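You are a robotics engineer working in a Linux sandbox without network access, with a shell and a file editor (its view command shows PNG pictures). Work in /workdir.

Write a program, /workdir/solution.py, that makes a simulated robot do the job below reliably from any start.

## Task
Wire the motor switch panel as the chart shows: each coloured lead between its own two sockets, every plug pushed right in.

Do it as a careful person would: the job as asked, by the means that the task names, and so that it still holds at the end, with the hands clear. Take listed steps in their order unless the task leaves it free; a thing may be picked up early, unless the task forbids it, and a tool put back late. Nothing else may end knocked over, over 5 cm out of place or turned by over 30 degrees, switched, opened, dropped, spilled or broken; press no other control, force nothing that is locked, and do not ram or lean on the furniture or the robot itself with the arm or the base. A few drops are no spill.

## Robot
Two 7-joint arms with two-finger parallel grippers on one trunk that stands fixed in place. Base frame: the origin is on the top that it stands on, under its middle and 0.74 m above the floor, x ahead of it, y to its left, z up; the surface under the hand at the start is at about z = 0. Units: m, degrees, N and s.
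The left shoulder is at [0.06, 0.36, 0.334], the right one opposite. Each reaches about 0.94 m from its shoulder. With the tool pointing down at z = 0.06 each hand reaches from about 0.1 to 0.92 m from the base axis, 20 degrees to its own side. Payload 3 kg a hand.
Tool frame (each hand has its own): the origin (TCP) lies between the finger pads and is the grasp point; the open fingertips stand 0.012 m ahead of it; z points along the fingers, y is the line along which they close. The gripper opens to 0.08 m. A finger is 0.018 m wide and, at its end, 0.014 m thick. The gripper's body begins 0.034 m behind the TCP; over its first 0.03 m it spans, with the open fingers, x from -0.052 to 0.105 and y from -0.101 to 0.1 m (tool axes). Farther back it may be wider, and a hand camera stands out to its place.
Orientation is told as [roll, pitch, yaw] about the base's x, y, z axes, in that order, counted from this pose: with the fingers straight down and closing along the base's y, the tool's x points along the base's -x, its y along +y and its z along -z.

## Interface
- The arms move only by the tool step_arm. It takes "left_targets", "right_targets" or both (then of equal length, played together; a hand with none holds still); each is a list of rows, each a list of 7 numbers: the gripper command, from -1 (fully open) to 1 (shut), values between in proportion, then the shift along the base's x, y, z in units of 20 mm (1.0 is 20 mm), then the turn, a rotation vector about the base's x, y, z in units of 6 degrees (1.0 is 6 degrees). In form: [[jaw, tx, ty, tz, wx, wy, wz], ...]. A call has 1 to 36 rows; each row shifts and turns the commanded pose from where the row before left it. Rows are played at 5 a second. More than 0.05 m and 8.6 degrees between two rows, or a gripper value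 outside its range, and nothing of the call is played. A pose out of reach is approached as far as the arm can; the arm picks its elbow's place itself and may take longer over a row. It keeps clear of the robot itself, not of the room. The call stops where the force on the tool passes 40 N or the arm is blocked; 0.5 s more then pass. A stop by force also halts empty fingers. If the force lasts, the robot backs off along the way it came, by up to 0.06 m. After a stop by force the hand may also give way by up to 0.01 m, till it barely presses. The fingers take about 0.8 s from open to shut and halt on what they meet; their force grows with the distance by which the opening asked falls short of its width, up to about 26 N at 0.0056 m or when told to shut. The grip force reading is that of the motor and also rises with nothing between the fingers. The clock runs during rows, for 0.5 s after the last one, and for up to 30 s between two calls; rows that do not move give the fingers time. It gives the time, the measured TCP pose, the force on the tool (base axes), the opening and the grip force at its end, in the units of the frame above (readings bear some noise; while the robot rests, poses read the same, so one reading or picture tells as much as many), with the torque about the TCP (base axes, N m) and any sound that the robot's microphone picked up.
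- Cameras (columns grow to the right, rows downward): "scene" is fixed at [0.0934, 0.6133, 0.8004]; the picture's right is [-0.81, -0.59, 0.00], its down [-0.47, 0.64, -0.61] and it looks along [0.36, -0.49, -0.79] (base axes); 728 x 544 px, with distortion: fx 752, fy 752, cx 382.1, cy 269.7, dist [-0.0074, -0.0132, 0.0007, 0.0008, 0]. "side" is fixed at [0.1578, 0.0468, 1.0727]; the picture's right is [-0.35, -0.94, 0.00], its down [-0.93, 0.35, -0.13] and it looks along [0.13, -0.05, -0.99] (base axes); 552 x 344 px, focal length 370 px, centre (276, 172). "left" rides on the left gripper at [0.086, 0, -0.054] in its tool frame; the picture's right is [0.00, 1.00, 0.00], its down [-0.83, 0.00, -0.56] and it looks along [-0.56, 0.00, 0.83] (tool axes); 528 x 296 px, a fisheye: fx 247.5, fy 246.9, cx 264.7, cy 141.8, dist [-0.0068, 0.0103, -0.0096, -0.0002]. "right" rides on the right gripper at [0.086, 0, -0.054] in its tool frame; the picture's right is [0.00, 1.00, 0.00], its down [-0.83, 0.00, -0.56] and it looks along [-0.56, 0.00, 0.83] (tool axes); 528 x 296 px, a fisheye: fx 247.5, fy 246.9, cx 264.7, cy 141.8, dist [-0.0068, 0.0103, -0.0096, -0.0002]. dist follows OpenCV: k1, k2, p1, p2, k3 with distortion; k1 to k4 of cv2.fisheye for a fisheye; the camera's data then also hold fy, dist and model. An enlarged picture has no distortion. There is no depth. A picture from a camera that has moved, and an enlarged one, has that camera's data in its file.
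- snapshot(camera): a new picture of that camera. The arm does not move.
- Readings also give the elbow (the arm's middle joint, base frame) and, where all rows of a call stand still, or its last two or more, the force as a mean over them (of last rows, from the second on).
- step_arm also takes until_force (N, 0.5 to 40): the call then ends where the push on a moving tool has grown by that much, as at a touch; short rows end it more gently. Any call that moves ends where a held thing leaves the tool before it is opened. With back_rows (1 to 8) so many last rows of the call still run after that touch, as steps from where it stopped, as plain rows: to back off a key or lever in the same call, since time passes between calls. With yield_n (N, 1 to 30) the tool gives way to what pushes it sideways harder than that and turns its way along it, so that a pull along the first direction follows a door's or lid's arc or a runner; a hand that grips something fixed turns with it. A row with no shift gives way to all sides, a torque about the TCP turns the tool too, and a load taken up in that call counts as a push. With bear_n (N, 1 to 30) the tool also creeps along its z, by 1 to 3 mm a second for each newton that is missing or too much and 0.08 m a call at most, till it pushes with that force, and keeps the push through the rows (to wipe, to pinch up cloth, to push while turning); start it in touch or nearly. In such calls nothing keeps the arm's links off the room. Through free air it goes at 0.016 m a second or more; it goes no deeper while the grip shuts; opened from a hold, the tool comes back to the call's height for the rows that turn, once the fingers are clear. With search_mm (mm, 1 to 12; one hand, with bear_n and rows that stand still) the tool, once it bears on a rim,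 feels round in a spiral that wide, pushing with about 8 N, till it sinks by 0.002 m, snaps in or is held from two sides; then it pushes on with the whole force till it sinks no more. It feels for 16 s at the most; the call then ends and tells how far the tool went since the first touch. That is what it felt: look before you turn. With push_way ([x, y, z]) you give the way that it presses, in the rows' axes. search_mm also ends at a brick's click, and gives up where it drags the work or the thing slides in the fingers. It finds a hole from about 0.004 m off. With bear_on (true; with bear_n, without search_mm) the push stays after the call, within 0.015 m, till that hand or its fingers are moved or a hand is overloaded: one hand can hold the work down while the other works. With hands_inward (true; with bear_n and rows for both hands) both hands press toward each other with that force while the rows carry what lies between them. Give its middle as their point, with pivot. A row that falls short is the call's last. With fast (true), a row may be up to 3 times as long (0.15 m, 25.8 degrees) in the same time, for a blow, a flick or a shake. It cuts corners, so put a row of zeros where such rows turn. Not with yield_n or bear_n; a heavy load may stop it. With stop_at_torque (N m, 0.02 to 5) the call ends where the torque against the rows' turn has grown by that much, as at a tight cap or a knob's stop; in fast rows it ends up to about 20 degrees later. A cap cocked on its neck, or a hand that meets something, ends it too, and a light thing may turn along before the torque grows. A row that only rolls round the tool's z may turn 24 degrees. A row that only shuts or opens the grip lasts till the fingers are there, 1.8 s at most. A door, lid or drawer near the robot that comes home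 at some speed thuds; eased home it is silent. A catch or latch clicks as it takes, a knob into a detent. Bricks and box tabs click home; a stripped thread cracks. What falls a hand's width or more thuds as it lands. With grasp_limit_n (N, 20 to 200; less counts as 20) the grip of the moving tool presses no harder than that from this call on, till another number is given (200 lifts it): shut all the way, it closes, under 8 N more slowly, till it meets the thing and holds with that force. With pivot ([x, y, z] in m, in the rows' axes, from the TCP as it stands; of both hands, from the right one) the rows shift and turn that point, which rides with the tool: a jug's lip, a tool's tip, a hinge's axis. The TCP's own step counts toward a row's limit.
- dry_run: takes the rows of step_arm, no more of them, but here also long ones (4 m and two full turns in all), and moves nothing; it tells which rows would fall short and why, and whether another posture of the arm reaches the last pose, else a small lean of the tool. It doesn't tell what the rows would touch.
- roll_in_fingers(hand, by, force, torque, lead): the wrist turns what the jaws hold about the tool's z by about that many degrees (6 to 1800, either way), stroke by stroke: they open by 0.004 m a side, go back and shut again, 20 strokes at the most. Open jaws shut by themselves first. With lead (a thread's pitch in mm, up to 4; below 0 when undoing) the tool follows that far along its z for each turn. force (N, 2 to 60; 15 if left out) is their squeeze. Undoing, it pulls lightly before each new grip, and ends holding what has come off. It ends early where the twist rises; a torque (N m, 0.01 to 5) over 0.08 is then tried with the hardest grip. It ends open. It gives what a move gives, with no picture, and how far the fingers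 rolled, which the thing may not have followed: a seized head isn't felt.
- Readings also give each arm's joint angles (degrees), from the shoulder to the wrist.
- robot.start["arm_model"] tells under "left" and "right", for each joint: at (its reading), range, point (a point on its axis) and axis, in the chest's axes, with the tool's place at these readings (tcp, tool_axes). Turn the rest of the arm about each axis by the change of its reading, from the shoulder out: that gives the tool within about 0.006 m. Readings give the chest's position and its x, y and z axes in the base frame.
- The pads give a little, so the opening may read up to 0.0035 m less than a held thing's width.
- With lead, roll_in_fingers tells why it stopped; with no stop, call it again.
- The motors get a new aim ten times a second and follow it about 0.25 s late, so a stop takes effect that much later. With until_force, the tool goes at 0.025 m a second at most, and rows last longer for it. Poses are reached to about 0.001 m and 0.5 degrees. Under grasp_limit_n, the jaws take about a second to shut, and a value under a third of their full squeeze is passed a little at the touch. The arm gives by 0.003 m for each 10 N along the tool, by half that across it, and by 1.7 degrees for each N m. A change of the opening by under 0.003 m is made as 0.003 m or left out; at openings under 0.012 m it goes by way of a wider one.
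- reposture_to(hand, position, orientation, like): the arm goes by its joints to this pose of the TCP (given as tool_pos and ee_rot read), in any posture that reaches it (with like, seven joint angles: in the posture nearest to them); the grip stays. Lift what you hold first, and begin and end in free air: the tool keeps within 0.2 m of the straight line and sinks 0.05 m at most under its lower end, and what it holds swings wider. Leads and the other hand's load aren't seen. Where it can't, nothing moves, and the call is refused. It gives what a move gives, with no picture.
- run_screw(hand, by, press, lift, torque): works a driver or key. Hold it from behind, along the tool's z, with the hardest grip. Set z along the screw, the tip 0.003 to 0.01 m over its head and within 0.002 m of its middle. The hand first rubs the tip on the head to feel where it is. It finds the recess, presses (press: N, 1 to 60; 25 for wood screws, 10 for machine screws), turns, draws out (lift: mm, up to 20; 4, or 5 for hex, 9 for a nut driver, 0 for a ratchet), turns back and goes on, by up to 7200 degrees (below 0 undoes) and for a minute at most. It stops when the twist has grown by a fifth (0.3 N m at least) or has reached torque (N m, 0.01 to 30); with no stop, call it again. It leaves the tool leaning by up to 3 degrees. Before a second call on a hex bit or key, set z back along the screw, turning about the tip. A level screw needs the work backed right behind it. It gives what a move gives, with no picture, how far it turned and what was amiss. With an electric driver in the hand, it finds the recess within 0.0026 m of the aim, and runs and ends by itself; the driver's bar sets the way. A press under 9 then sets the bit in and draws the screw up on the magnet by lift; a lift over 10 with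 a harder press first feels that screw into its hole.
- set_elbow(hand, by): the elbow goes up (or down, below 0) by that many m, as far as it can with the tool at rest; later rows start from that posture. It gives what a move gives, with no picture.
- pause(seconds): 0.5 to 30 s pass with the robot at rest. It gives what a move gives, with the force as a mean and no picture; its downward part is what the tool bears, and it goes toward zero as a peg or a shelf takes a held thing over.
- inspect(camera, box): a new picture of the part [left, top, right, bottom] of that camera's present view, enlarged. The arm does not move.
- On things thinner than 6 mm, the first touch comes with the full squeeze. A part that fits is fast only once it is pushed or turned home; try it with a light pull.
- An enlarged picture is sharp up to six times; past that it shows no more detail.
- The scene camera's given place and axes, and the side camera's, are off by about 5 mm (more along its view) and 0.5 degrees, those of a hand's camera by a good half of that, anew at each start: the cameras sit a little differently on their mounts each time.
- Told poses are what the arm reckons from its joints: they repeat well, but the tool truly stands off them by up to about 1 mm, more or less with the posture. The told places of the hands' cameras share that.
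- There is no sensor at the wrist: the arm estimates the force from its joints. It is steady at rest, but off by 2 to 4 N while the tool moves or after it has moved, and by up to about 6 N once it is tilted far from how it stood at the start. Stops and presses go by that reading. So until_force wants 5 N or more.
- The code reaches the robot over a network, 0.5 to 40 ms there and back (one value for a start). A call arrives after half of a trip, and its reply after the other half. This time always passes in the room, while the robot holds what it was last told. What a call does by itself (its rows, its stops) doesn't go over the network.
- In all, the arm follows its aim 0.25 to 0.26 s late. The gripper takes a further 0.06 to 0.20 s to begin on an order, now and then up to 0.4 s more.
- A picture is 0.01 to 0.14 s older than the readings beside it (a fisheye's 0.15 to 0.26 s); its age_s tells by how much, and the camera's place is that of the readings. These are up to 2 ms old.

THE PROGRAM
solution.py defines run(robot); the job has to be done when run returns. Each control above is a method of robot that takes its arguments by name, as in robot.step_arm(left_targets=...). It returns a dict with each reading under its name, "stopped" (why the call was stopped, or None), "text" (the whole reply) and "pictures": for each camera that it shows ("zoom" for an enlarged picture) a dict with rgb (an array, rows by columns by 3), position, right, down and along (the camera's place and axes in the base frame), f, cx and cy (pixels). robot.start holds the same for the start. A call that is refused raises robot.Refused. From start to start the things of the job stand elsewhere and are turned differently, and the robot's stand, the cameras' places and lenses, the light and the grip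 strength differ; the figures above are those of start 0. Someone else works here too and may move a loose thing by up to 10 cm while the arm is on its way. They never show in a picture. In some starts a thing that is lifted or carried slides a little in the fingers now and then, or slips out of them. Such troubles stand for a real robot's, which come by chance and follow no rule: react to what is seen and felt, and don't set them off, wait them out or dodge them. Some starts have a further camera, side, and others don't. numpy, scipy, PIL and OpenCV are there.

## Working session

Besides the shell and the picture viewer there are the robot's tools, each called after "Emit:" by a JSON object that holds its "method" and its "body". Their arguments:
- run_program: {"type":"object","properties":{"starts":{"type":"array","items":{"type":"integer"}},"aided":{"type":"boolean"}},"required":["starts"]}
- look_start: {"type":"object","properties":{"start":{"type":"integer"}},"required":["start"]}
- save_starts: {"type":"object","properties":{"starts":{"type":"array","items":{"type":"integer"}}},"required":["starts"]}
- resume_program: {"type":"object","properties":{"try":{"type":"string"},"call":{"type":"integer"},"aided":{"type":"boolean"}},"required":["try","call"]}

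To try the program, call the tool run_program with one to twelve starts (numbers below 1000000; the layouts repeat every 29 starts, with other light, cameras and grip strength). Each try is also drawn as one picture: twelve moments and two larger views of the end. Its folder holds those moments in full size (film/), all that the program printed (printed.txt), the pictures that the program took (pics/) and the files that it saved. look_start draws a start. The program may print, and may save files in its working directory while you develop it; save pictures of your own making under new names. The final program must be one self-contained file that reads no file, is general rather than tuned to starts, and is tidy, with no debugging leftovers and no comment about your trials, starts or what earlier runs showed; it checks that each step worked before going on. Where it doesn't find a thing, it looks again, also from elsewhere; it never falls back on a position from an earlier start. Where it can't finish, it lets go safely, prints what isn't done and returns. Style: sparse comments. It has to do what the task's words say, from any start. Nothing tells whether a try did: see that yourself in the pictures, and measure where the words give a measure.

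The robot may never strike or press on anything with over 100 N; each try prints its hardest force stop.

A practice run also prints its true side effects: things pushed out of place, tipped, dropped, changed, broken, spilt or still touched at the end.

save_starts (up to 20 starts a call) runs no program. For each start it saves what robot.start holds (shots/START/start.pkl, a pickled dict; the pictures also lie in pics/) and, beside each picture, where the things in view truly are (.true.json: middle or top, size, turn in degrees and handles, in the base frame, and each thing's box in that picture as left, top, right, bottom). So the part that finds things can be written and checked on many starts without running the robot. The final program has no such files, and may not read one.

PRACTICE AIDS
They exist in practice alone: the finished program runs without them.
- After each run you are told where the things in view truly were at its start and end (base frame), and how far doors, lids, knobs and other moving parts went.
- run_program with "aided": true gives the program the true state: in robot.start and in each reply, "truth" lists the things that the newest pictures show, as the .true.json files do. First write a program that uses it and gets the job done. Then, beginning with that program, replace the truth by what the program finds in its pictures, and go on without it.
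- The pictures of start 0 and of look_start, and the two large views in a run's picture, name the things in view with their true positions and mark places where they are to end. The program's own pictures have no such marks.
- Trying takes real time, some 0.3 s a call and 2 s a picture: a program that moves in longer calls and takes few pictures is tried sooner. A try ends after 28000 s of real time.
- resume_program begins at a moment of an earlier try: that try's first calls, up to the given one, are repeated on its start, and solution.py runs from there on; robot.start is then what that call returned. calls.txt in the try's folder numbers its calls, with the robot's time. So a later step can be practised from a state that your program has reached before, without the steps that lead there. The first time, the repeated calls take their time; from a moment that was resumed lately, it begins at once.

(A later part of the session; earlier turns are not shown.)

View /workdir/tmp/a.png

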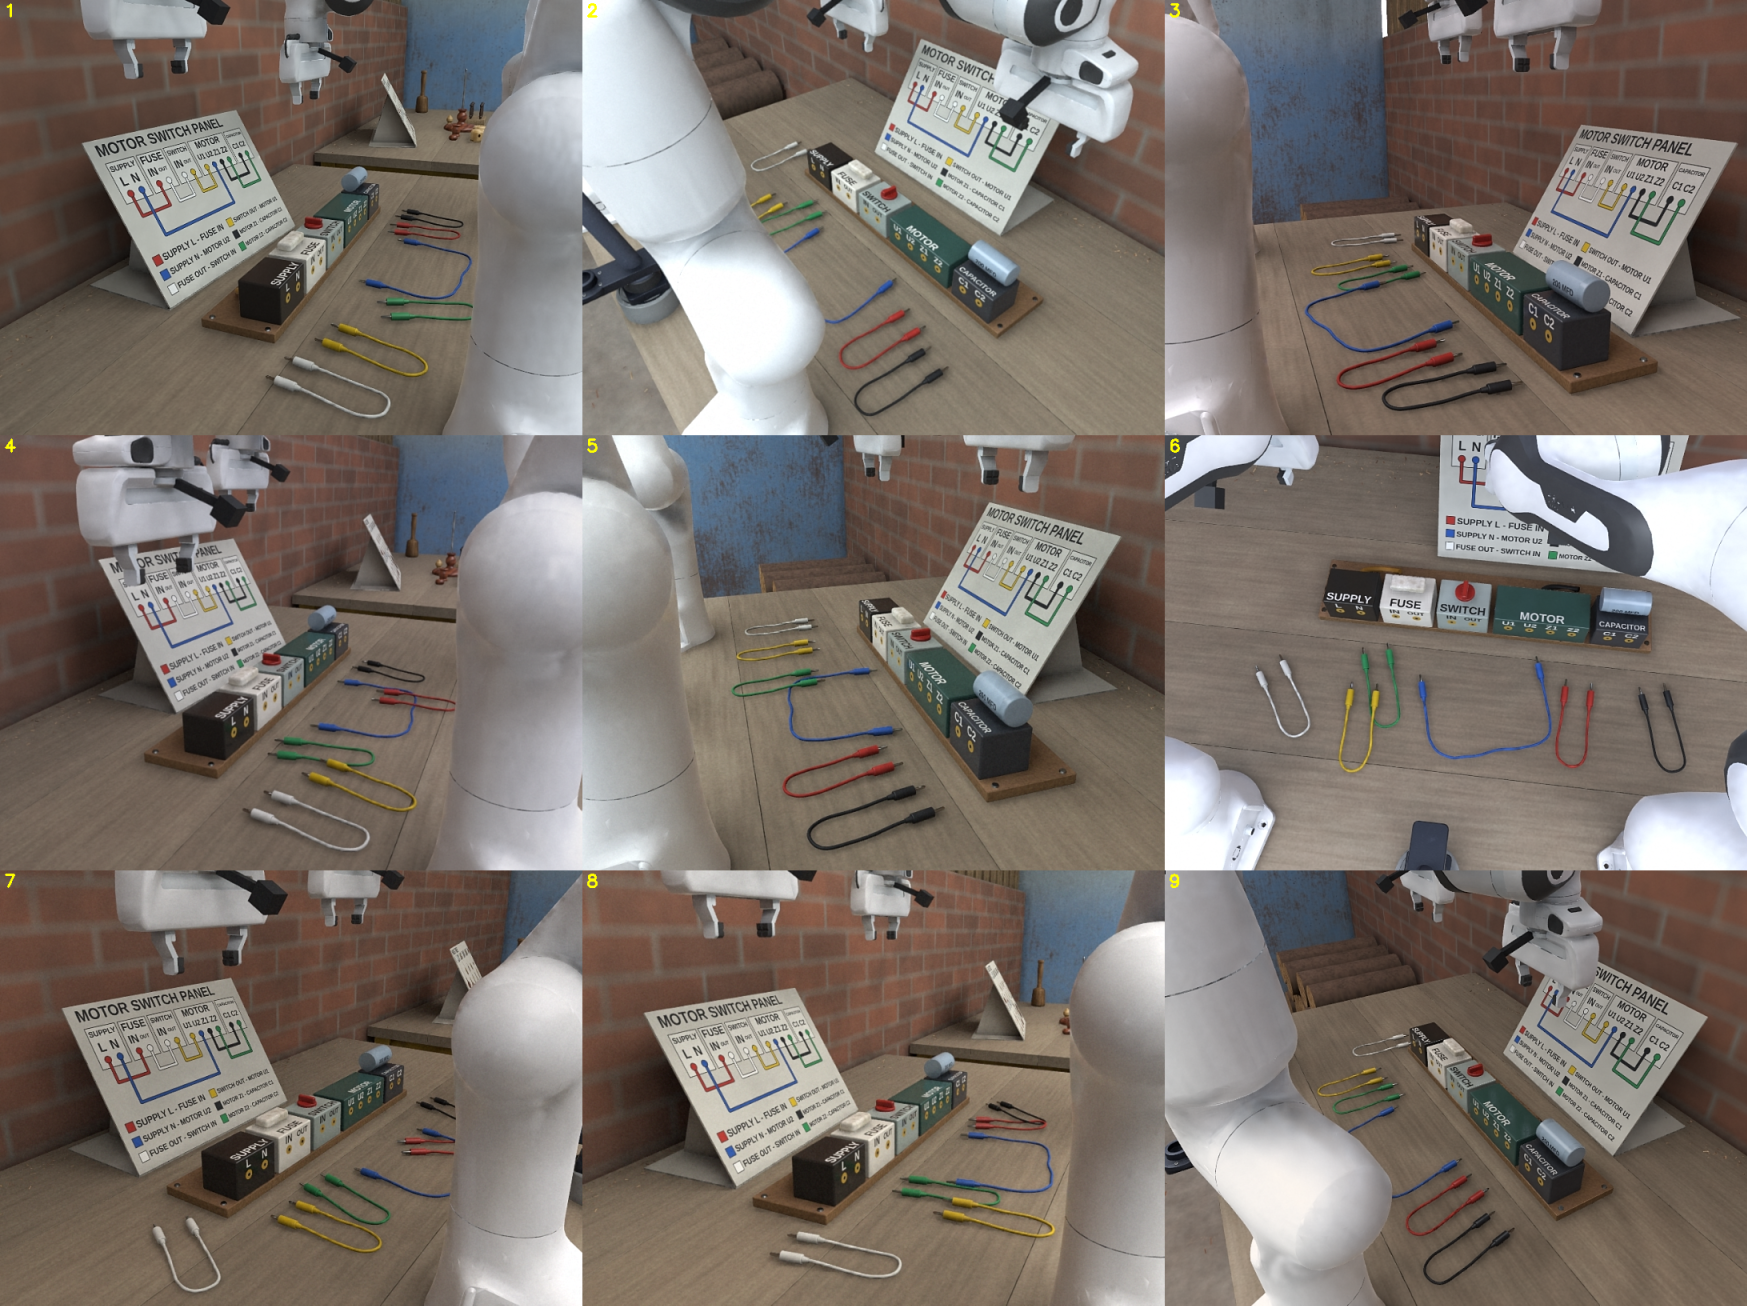

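View /workdir/tmp/b.png

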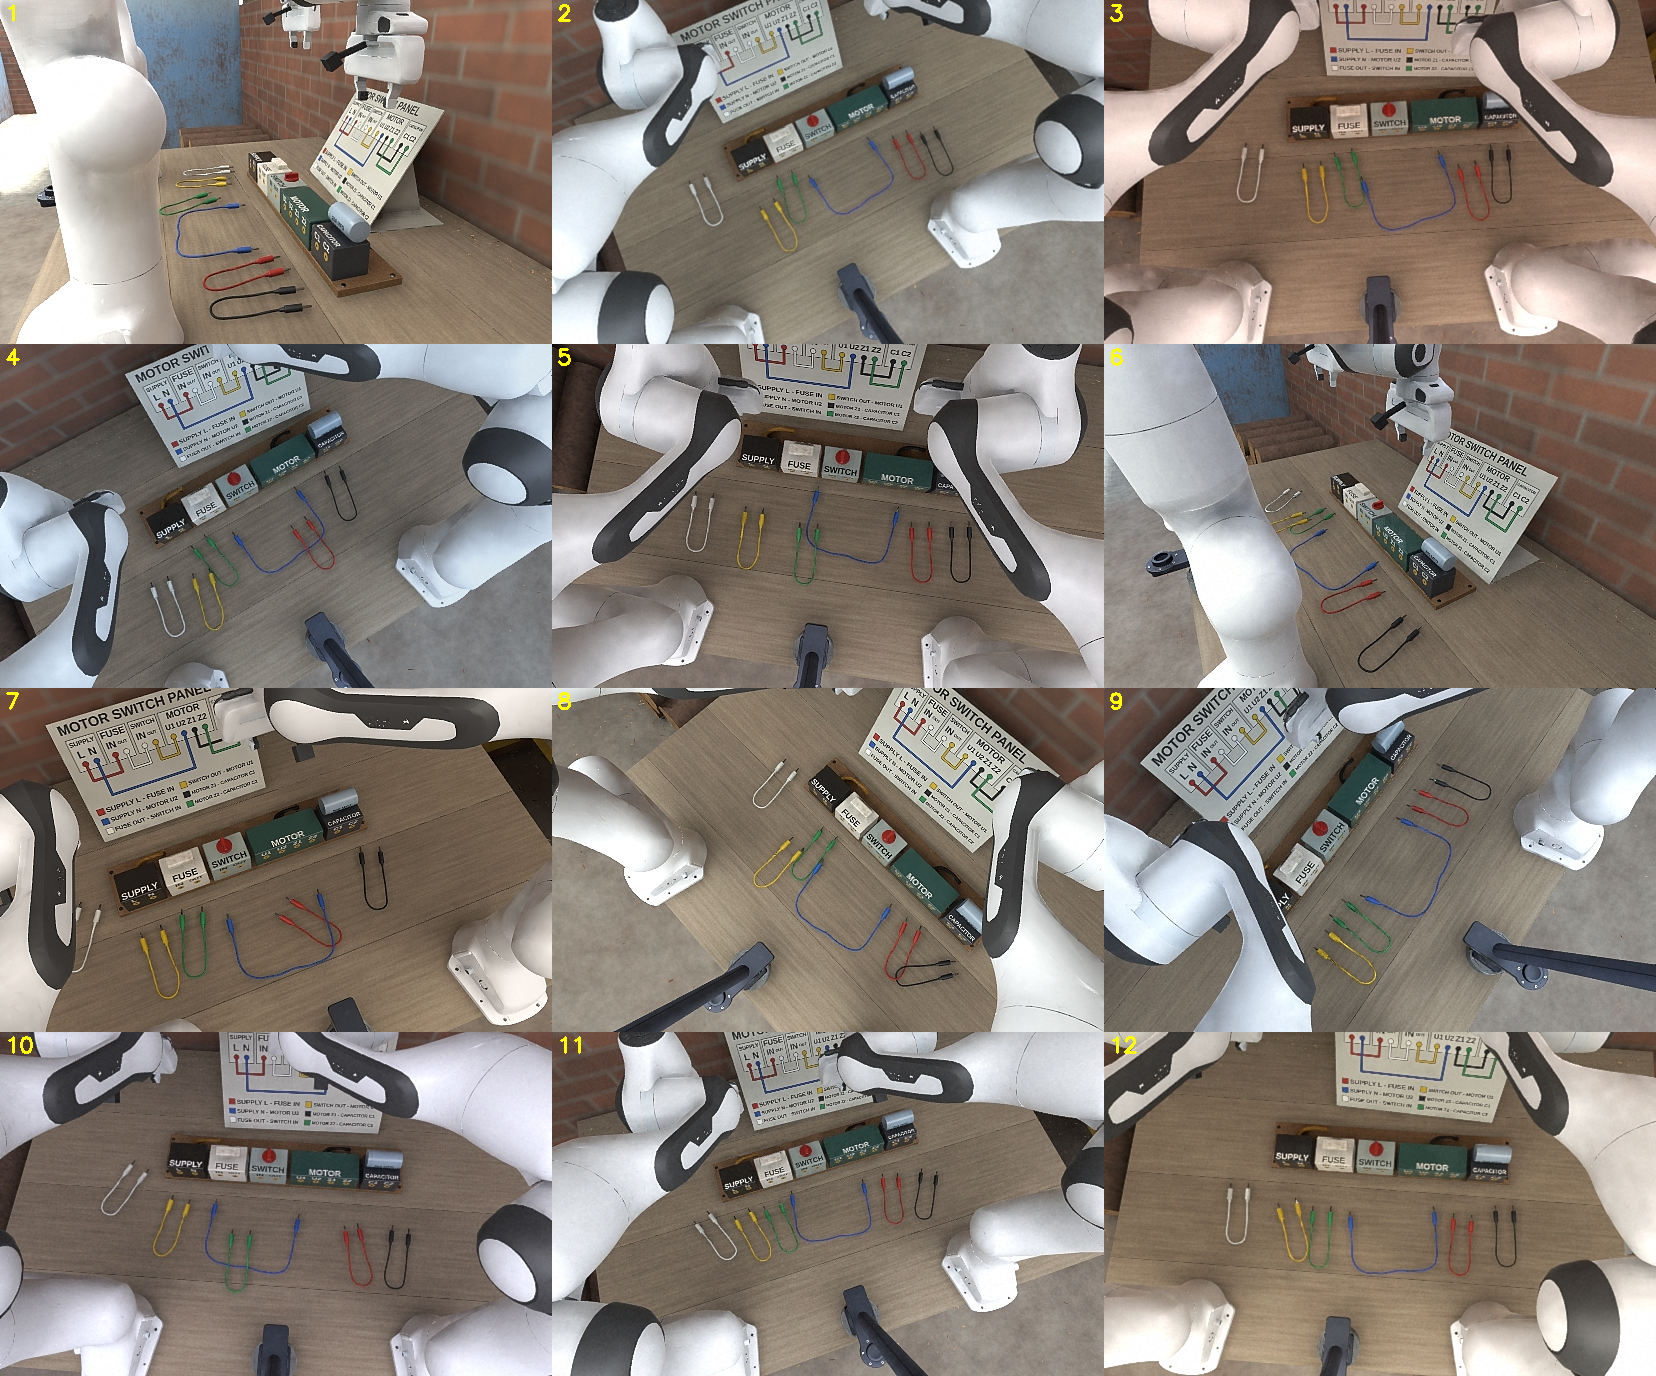

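```bash
cd /workdir; python3 dev/mont.py tmp/a.png 4 0.66 shots/{10,11,12,13,14,15,16,17,18,19,20,21,22,23,24,25,26,27,28}/pics/000_scene.png;  python3 dev/mont.py tmp/b.png 3 1 shots/{13,14,15,16,17,18,19,20,21,22,23,24,25,26,27,28}/pics/000_side.png
python3 - <<'E'
import json,glob,pickle
for s in range(29):
    T={}
    for f in glob.glob(f'shots/{s}/pics/*.true.json'):
        for t in json.load(open(f))['things']:
            T[(t['name'],tuple(t['centre']))]=t
    d=pickle.load(open(f'shots/{s}/start.pkl','rb'))
    print(s,d['left_tool_pos'],d['right_tool_pos'],d['chest position'],list(d['pictures']), d['arm_model']['left']['point'][0],d['arm_model']['right']['point'][0])
    print('   ',' '.join(f"{k[0][:3]}({k[1][0]:.3f},{k[1][1]:.3f},{k[1][2]:.3f},{t['yaw']:.0f},{t['tilt']})" for k,t in sorted(T.items()) if 'plug' in k[0]))
    o=set(k[0] for k in T if 'plug' not in k[0] and 'lead' not in k[0])
    if o: print(o)
E
```

```text
0 [0.5221, 0.3201, 0.299] [0.6387, -0.1458, 0.3641] [-0.0001, -0.0, 0.3341] ['scene', 'right', 'left', 'side'] [0.06, 0.36, 0.0] [0.06, -0.36, 0.0]
    bla(0.374,-0.369,0.006,-103,90) bla(0.385,-0.325,0.006,-103,90) blu(0.345,-0.145,0.006,-99,90) blu(0.379,0.068,0.006,-99,90) gre(0.323,0.106,0.006,-101,90) gre(0.332,0.151,0.006,-102,90) red(0.320,-0.208,0.006,-75,90) red(0.332,-0.252,0.006,-75,90) yel(0.348,0.208,0.006,-92,90) yel(0.350,0.254,0.006,-92,90)
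1 [0.5421, 0.2603, 0.3842] [0.517, -0.1968, 0.3007] [-0.0, 0.0, 0.3339] ['scene', 'right', 'left', 'side'] [0.06, 0.36, 0.0] [0.06, -0.36, 0.0]
    bla(0.304,-0.360,0.006,-98,90) bla(0.310,-0.314,0.006,-98,90) blu(0.271,-0.166,0.006,-96,90) blu(0.295,0.047,0.006,-96,90) gre(0.229,0.141,0.006,-68,90) gre(0.247,0.099,0.006,-68,90) red(0.303,-0.213,0.006,-84,90) red(0.308,-0.258,0.006,-83,90) yel(0.293,0.204,0.006,-101,90) yel(0.302,0.249,0.006,-101,90)
2 [0.5909, 0.1594, 0.3025] [0.548, -0.3837, 0.3279] [0.0001, 0.0001, 0.3342] ['scene', 'right', 'left', 'side'] [0.06, 0.36, 0.0] [0.06, -0.36, 0.0]
    bla(0.300,-0.438,0.006,-95,90) bla(0.304,-0.393,0.006,-95,90) blu(0.331,-0.030,0.006,-83,90) blu(0.358,-0.243,0.006,-83,90) gre(0.367,0.015,0.006,-96,90) gre(0.373,0.061,0.006,-96,90) red(0.325,-0.356,0.006,-94,90) red(0.329,-0.310,0.006,-94,90) yel(0.310,0.140,0.006,-85,90) yel(0.314,0.094,0.006,-85,90)
3 [0.5138, 0.1703, 0.4007] [0.4644, -0.2522, 0.372] [0.0001, 0.0001, 0.334] ['scene', 'right', 'left', 'side'] [0.06, 0.36, 0.0] [0.06, -0.36, 0.0]
    bla(0.363,-0.365,0.006,-93,90) bla(0.365,-0.319,0.006,-93,90) blu(0.301,0.022,0.006,-75,90) blu(0.358,-0.186,0.006,-75,90) gre(0.372,0.090,0.006,-77,90) gre(0.382,0.045,0.006,-77,90) red(0.317,-0.232,0.006,-81,90) red(0.325,-0.278,0.006,-81,90) yel(0.345,0.177,0.006,-85,90) yel(0.349,0.131,0.006,-85,90)
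4 [0.461, 0.3172, 0.2995] [0.623, -0.1685, 0.3469] [-0.0, -0.0001, 0.3341] ['scene', 'right', 'left', 'side'] [0.06, 0.36, 0.0] [0.06, -0.36, 0.0]
    bla(0.358,-0.281,0.006,-101,90) bla(0.367,-0.236,0.006,-102,90) blu(0.344,0.068,0.006,-84,90) blu(0.369,-0.146,0.006,-84,90) gre(0.368,0.181,0.006,-78,90) gre(0.377,0.136,0.006,-78,90) red(0.279,-0.080,0.006,-86,88) red(0.281,-0.126,0.006,-85,89) yel(0.290,0.178,0.006,-102,90) yel(0.299,0.223,0.006,-102,90)
5 [0.4744, 0.2472, 0.3371] [0.5072, -0.2099, 0.3616] [0.0001, -0.0002, 0.334] ['scene', 'right', 'left', 'side'] [0.06, 0.36, 0.0] [0.06, -0.36, 0.0]
    bla(0.343,-0.309,0.006,-82,90) bla(0.350,-0.355,0.006,-82,90) blu(0.361,-0.163,0.006,-97,90) blu(0.386,0.051,0.006,-97,90) gre(0.283,0.080,0.006,-86,90) gre(0.286,0.034,0.006,-86,90) red(0.326,-0.207,0.006,-81,90) red(0.334,-0.253,0.006,-81,90) yel(0.304,0.227,0.006,-89,90) yel(0.305,0.181,0.006,-89,90)
6 [0.456, 0.2787, 0.389] [0.4981, -0.1307, 0.3201] [-0.0001, -0.0001, 0.334] ['scene', 'right', 'left', 'side'] [0.06, 0.36, 0.0] [0.06, -0.36, 0.0]
    bla(0.336,-0.338,0.006,-75,90) bla(0.348,-0.383,0.006,-75,90) blu(0.315,0.056,0.006,-74,90) blu(0.375,-0.150,0.006,-74,90) gre(0.356,0.169,0.006,-72,90) gre(0.370,0.125,0.006,-72,90) red(0.332,-0.245,0.006,-93,90) red(0.335,-0.199,0.006,-94,90) yel(0.286,0.182,0.006,-88,90) yel(0.288,0.137,0.006,-88,89)
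7 [0.4071, 0.4119, 0.3705] [0.4837, -0.0376, 0.4003] [-0.0001, 0.0001, 0.3339] ['scene', 'right', 'left', 'side'] [0.06, 0.36, 0.0] [0.06, -0.36, 0.0]
    bla(0.351,-0.248,0.006,-108,90) bla(0.365,-0.204,0.006,-108,90) blu(0.304,-0.070,0.006,-98,89) blu(0.325,0.144,0.006,-95,90) gre(0.362,0.196,0.006,-104,90) gre(0.373,0.241,0.006,-104,90) red(0.290,0.025,0.006,-53,90) red(0.316,-0.013,0.006,-54,90) yel(0.353,0.335,0.006,-89,90) yel(0.354,0.289,0.006,-89,90)
8 [0.5243, 0.2902, 0.3882] [0.5859, -0.2127, 0.3789] [-0.0, -0.0001, 0.334] ['scene', 'right', 'left', 'side'] [0.06, 0.36, 0.0] [0.06, -0.36, 0.0]
    bla(0.348,-0.356,0.006,-120,90) bla(0.368,-0.329,0.006,-125,90) blu(0.303,0.075,0.006,-77,90) blu(0.351,-0.134,0.006,-77,90) gre(0.365,0.141,0.006,-79,90) gre(0.373,0.096,0.006,-80,90) red(0.356,-0.191,0.006,-68,90) red(0.366,-0.230,0.006,-68,90) yel(0.284,0.181,0.006,-87,90) yel(0.286,0.138,0.006,-85,90)
9 [0.5025, 0.2565, 0.351] [0.5215, -0.1452, 0.3151] [0.0, 0.0001, 0.334] ['scene', 'right', 'left', 'side'] [0.06, 0.36, 0.0] [0.06, -0.36, 0.0]
    bla(0.325,-0.292,0.006,-78,90) bla(0.335,-0.337,0.006,-78,90) blu(0.295,0.056,0.006,-79,90) blu(0.336,-0.155,0.006,-79,90) gre(0.325,0.096,0.006,-93,90) gre(0.327,0.142,0.006,-93,90) red(0.334,-0.199,0.006,-78,90) red(0.343,-0.244,0.006,-78,90) yel(0.314,0.177,0.006,-90,90) yel(0.314,0.223,0.006,-90,90)
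10 [0.5207, 0.3239, 0.3207] [0.5578, -0.0491, 0.3474] [0.0001, 0.0001, 0.334] ['scene', 'right', 'left', 'side'] [0.06, 0.36, 0.0] [0.06, -0.36, 0.0]
    bla(0.312,-0.315,0.006,-96,90) bla(0.318,-0.273,0.006,-97,90) blu(0.330,-0.035,0.006,-97,90) blu(0.356,0.179,0.006,-97,90) gre(0.280,0.082,0.006,-90,88) gre(0.280,0.127,0.006,-90,88) red(0.308,-0.158,0.006,-80,90) red(0.317,-0.193,0.006,-75,90) yel(0.350,0.250,0.006,-102,90) yel(0.360,0.295,0.006,-102,90)
11 [0.4929, 0.2179, 0.2996] [0.4968, -0.1582, 0.3054] [-0.0, -0.0001, 0.3339] ['scene', 'right', 'left', 'side'] [0.06, 0.36, 0.0] [0.06, -0.36, 0.0]
    bla(0.303,-0.354,0.006,-120,90) bla(0.326,-0.314,0.006,-120,90) blu(0.346,-0.140,0.006,-98,90) blu(0.376,0.073,0.006,-98,90) gre(0.355,0.156,0.006,-83,90) gre(0.361,0.110,0.006,-83,90) red(0.332,-0.244,0.006,-105,90) red(0.344,-0.200,0.006,-105,90) yel(0.354,0.243,0.006,-77,90) yel(0.365,0.198,0.006,-77,90)
12 [0.5662, 0.2496, 0.3659] [0.6143, -0.3139, 0.3553] [-0.0001, 0.0, 0.334] ['scene', 'right', 'left', 'side'] [0.06, 0.36, 0.0] [0.06, -0.36, 0.0]
    bla(0.348,-0.370,0.006,-86,90) bla(0.352,-0.416,0.006,-85,90) blu(0.305,0.000,0.006,-82,90) blu(0.334,-0.213,0.006,-82,90) gre(0.312,0.099,0.006,-88,90) gre(0.313,0.053,0.006,-89,90) red(0.318,-0.308,0.006,-91,90) red(0.320,-0.262,0.006,-92,90) yel(0.313,0.183,0.006,-70,90) yel(0.330,0.140,0.006,-70,90)
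13 [0.5142, 0.3459, 0.3902] [0.606, -0.1208, 0.3083] [0.0, -0.0, 0.334] ['scene', 'right', 'left', 'side'] [0.06, 0.36, 0.0] [0.06, -0.36, 0.0]
    bla(0.308,-0.366,0.006,-94,90) bla(0.311,-0.320,0.006,-94,90) blu(0.339,-0.167,0.006,-92,90) blu(0.347,0.048,0.006,-92,90) gre(0.350,0.146,0.006,-84,90) gre(0.355,0.101,0.006,-83,90) red(0.337,-0.201,0.006,-90,90) red(0.338,-0.247,0.006,-90,90) yel(0.367,0.180,0.006,-91,90) yel(0.368,0.226,0.006,-91,90)
14 [0.5125, 0.4129, 0.3007] [0.6319, -0.1294, 0.303] [-0.0001, 0.0001, 0.3341] ['scene', 'right', 'left', 'side'] [0.06, 0.36, 0.0] [0.06, -0.36, 0.0]
    bla(0.303,-0.308,0.006,-112,90) bla(0.320,-0.265,0.006,-112,90) blu(0.337,0.105,0.006,-89,90) blu(0.342,-0.110,0.006,-89,90) gre(0.382,0.207,0.006,-86,90) gre(0.386,0.161,0.006,-86,90) red(0.370,-0.147,0.006,-85,90) red(0.374,-0.193,0.006,-85,90) yel(0.341,0.252,0.006,-99,90) yel(0.348,0.297,0.006,-99,90)
15 [0.5514, 0.2461, 0.3859] [0.6288, -0.1429, 0.3158] [0.0002, -0.0001, 0.3341] ['scene', 'right', 'left', 'side'] [0.06, 0.36, 0.0] [0.06, -0.36, 0.0]
    bla(0.392,-0.363,0.006,-59,90) bla(0.416,-0.403,0.006,-59,90) blu(0.312,0.044,0.006,-88,90) blu(0.319,-0.171,0.006,-88,90) gre(0.353,0.096,0.006,-92,90) gre(0.354,0.142,0.006,-92,90) red(0.360,-0.256,0.006,-102,90) red(0.370,-0.211,0.006,-102,90) yel(0.368,0.198,0.006,-106,90) yel(0.381,0.242,0.006,-106,90)
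16 [0.6027, 0.2239, 0.3452] [0.6158, -0.1733, 0.4003] [-0.0, 0.0001, 0.3341] ['scene', 'right', 'left', 'side'] [0.06, 0.36, 0.0] [0.06, -0.36, 0.0]
    bla(0.304,-0.308,0.006,-83,90) bla(0.309,-0.353,0.006,-83,90) blu(0.366,0.063,0.006,-86,90) blu(0.379,-0.152,0.006,-86,90) gre(0.318,-0.025,0.006,-105,90) gre(0.335,0.007,0.006,-110,90) red(0.361,-0.209,0.006,-76,90) red(0.372,-0.253,0.006,-76,90) yel(0.325,0.204,0.006,-102,90) yel(0.334,0.248,0.006,-102,90)
17 [0.5496, 0.3647, 0.3813] [0.4913, -0.1993, 0.3106] [0.0001, 0.0001, 0.3342] ['scene', 'right', 'left', 'side'] [0.06, 0.36, 0.0] [0.06, -0.36, 0.0]
    bla(0.301,-0.288,0.006,-79,90) bla(0.310,-0.333,0.006,-79,90) blu(0.327,0.065,0.006,-85,90) blu(0.347,-0.149,0.006,-85,90) gre(0.305,0.145,0.006,-86,90) gre(0.308,0.099,0.006,-86,90) red(0.291,-0.249,0.006,-91,90) red(0.292,-0.203,0.006,-91,90) yel(0.357,0.182,0.006,-104,90) yel(0.368,0.227,0.006,-104,90)
18 [0.5863, 0.2489, 0.3624] [0.6164, -0.2302, 0.3801] [-0.0, -0.0, 0.334] ['scene', 'right', 'left', 'side'] [0.06, 0.36, 0.0] [0.06, -0.36, 0.0]
    bla(0.291,-0.305,0.006,-61,90) bla(0.313,-0.346,0.006,-61,90) blu(0.307,-0.113,0.006,-109,90) blu(0.381,0.088,0.006,-110,90) gre(0.275,0.020,0.006,-82,88) gre(0.284,-0.026,0.006,-85,90) red(0.368,-0.214,0.006,-93,90) red(0.371,-0.168,0.006,-93,90) yel(0.335,0.192,0.006,-103,90) yel(0.345,0.236,0.006,-103,90)
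19 [0.4968, 0.2738, 0.3777] [0.5196, -0.1247, 0.3834] [-0.0001, -0.0001, 0.334] ['scene', 'right', 'left', 'side'] [0.06, 0.36, 0.0] [0.06, -0.36, 0.0]
    bla(0.343,-0.323,0.006,-75,90) bla(0.355,-0.367,0.006,-75,90) blu(0.271,-0.152,0.006,-119,90) blu(0.376,0.035,0.006,-119,90) gre(0.304,0.149,0.006,-74,90) gre(0.316,0.105,0.006,-74,90) red(0.380,-0.115,0.006,-85,90) red(0.384,-0.161,0.006,-85,90) yel(0.321,0.198,0.006,-97,90) yel(0.327,0.243,0.006,-97,90)
20 [0.6336, 0.2761, 0.2993] [0.5392, -0.258, 0.3785] [0.0001, -0.0001, 0.334] ['scene', 'right', 'left', 'side'] [0.06, 0.36, 0.0] [0.06, -0.36, 0.0]
    bla(0.332,-0.373,0.006,-99,90) bla(0.340,-0.328,0.006,-99,90) blu(0.324,-0.154,0.006,-91,90) blu(0.328,0.061,0.006,-91,90) gre(0.348,-0.029,0.006,-110,90) gre(0.363,0.014,0.006,-110,90) red(0.302,-0.213,0.006,-77,90) red(0.313,-0.257,0.006,-76,90) yel(0.284,0.187,0.006,-92,90) yel(0.286,0.233,0.006,-92,90)
21 [0.4408, 0.2847, 0.3208] [0.5282, -0.2207, 0.3535] [0.0, 0.0001, 0.3341] ['scene', 'right', 'left', 'side'] [0.06, 0.36, 0.0] [0.06, -0.36, 0.0]
    bla(0.343,-0.380,0.006,-123,90) bla(0.368,-0.341,0.006,-123,90) blu(0.358,-0.164,0.006,-96,90) blu(0.381,0.049,0.006,-96,90) gre(0.325,0.134,0.006,-83,90) gre(0.331,0.088,0.006,-83,90) red(0.363,-0.262,0.006,-96,90) red(0.367,-0.216,0.006,-96,90) yel(0.344,0.231,0.006,-72,90) yel(0.358,0.187,0.006,-72,90)
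22 [0.4664, 0.3102, 0.3283] [0.6822, -0.1469, 0.331] [-0.0, -0.0001, 0.334] ['scene', 'right', 'left', 'side'] [0.06, 0.36, 0.0] [0.06, -0.36, 0.0]
    bla(0.305,-0.278,0.006,-79,90) bla(0.313,-0.324,0.006,-79,90) blu(0.322,-0.147,0.006,-101,90) blu(0.365,0.064,0.006,-101,90) gre(0.347,0.147,0.006,-86,90) gre(0.350,0.102,0.006,-86,90) red(0.388,-0.248,0.006,-91,90) red(0.388,-0.202,0.006,-91,90) yel(0.332,0.191,0.006,-92,90) yel(0.333,0.237,0.006,-92,90)
23 [0.5337, 0.337, 0.3241] [0.6547, -0.152, 0.3175] [-0.0, 0.0001, 0.3341] ['scene', 'right', 'left', 'side'] [0.06, 0.36, 0.0] [0.06, -0.36, 0.0]
    bla(0.340,-0.385,0.006,-100,90) bla(0.348,-0.340,0.006,-100,90) blu(0.311,-0.166,0.006,-104,90) blu(0.364,0.042,0.006,-104,90) gre(0.328,0.138,0.006,-77,90) gre(0.338,0.093,0.006,-77,90) red(0.353,-0.207,0.006,-78,90) red(0.362,-0.252,0.006,-78,90) yel(0.324,0.233,0.006,-87,90) yel(0.326,0.187,0.006,-87,90)
24 [0.4964, 0.1471, 0.3157] [0.5105, -0.3777, 0.3746] [0.0001, -0.0001, 0.3341] ['scene', 'right', 'left', 'side'] [0.06, 0.36, 0.0] [0.06, -0.36, 0.0]
    bla(0.308,-0.464,0.006,-96,90) bla(0.313,-0.418,0.006,-96,90) blu(0.332,-0.255,0.006,-95,90) blu(0.351,-0.041,0.006,-95,90) gre(0.375,0.057,0.006,-99,90) gre(0.382,0.102,0.006,-99,90) red(0.368,-0.343,0.006,-103,90) red(0.378,-0.299,0.006,-103,90) yel(0.282,0.079,0.006,-113,90) yel(0.300,0.121,0.006,-113,90)
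25 [0.5833, 0.1406, 0.3598] [0.453, -0.2574, 0.3176] [-0.0, 0.0001, 0.334] ['scene', 'right', 'left', 'side'] [0.06, 0.36, 0.0] [0.06, -0.36, 0.0]
    bla(0.320,-0.432,0.006,-118,90) bla(0.341,-0.392,0.006,-118,90) blu(0.317,-0.052,0.006,-82,90) blu(0.351,-0.265,0.006,-81,90) gre(0.373,0.030,0.006,-97,90) gre(0.378,0.076,0.006,-97,90) red(0.262,-0.225,0.006,-110,88) red(0.283,-0.181,0.006,-110,90) yel(0.251,0.075,0.006,-98,90) yel(0.258,0.120,0.006,-98,90)
26 [0.3892, 0.5432, 0.4007] [0.4832, 0.0423, 0.3771] [-0.0, 0.0001, 0.3339] ['scene', 'right', 'left', 'side'] [0.06, 0.36, 0.0] [0.06, -0.36, 0.0]
    bla(0.383,-0.197,0.006,-70,90) bla(0.399,-0.241,0.006,-70,90) blu(0.365,0.034,0.006,-93,90) blu(0.375,0.249,0.006,-93,90) gre(0.290,0.246,0.006,-105,91) gre(0.295,0.262,0.006,-120,90) red(0.296,0.012,0.006,-74,90) red(0.309,-0.032,0.006,-74,90) yel(0.310,0.388,0.006,-70,90) yel(0.326,0.345,0.006,-72,90)
27 [0.4156, 0.3752, 0.3738] [0.5336, 0.0022, 0.3506] [-0.0, -0.0001, 0.3341] ['scene', 'right', 'left', 'side'] [0.06, 0.36, 0.0] [0.06, -0.36, 0.0]
    bla(0.329,-0.260,0.006,-93,90) bla(0.331,-0.214,0.006,-93,90) blu(0.290,-0.060,0.006,-96,90) blu(0.315,0.142,0.006,-101,90) gre(0.304,0.249,0.006,-78,90) gre(0.305,0.220,0.006,-71,90) red(0.302,-0.105,0.006,-70,90) red(0.318,-0.148,0.006,-70,90) yel(0.303,0.291,0.006,-92,90) yel(0.304,0.337,0.006,-92,90)
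28 [0.4549, 0.3466, 0.3653] [0.597, -0.0838, 0.3215] [-0.0002, 0.0001, 0.3341] ['scene', 'right', 'left', 'side'] [0.06, 0.36, 0.0] [0.06, -0.36, 0.0]
    bla(0.376,-0.315,0.006,-94,90) bla(0.379,-0.269,0.006,-94,90) blu(0.351,0.126,0.006,-88,90) blu(0.357,-0.089,0.006,-88,90) gre(0.357,0.155,0.006,-93,90) gre(0.359,0.201,0.006,-93,90) red(0.302,-0.141,0.006,-82,90) red(0.308,-0.187,0.006,-82,90) yel(0.354,0.250,0.006,-106,90) yel(0.367,0.294,0.006,-106,90)
```

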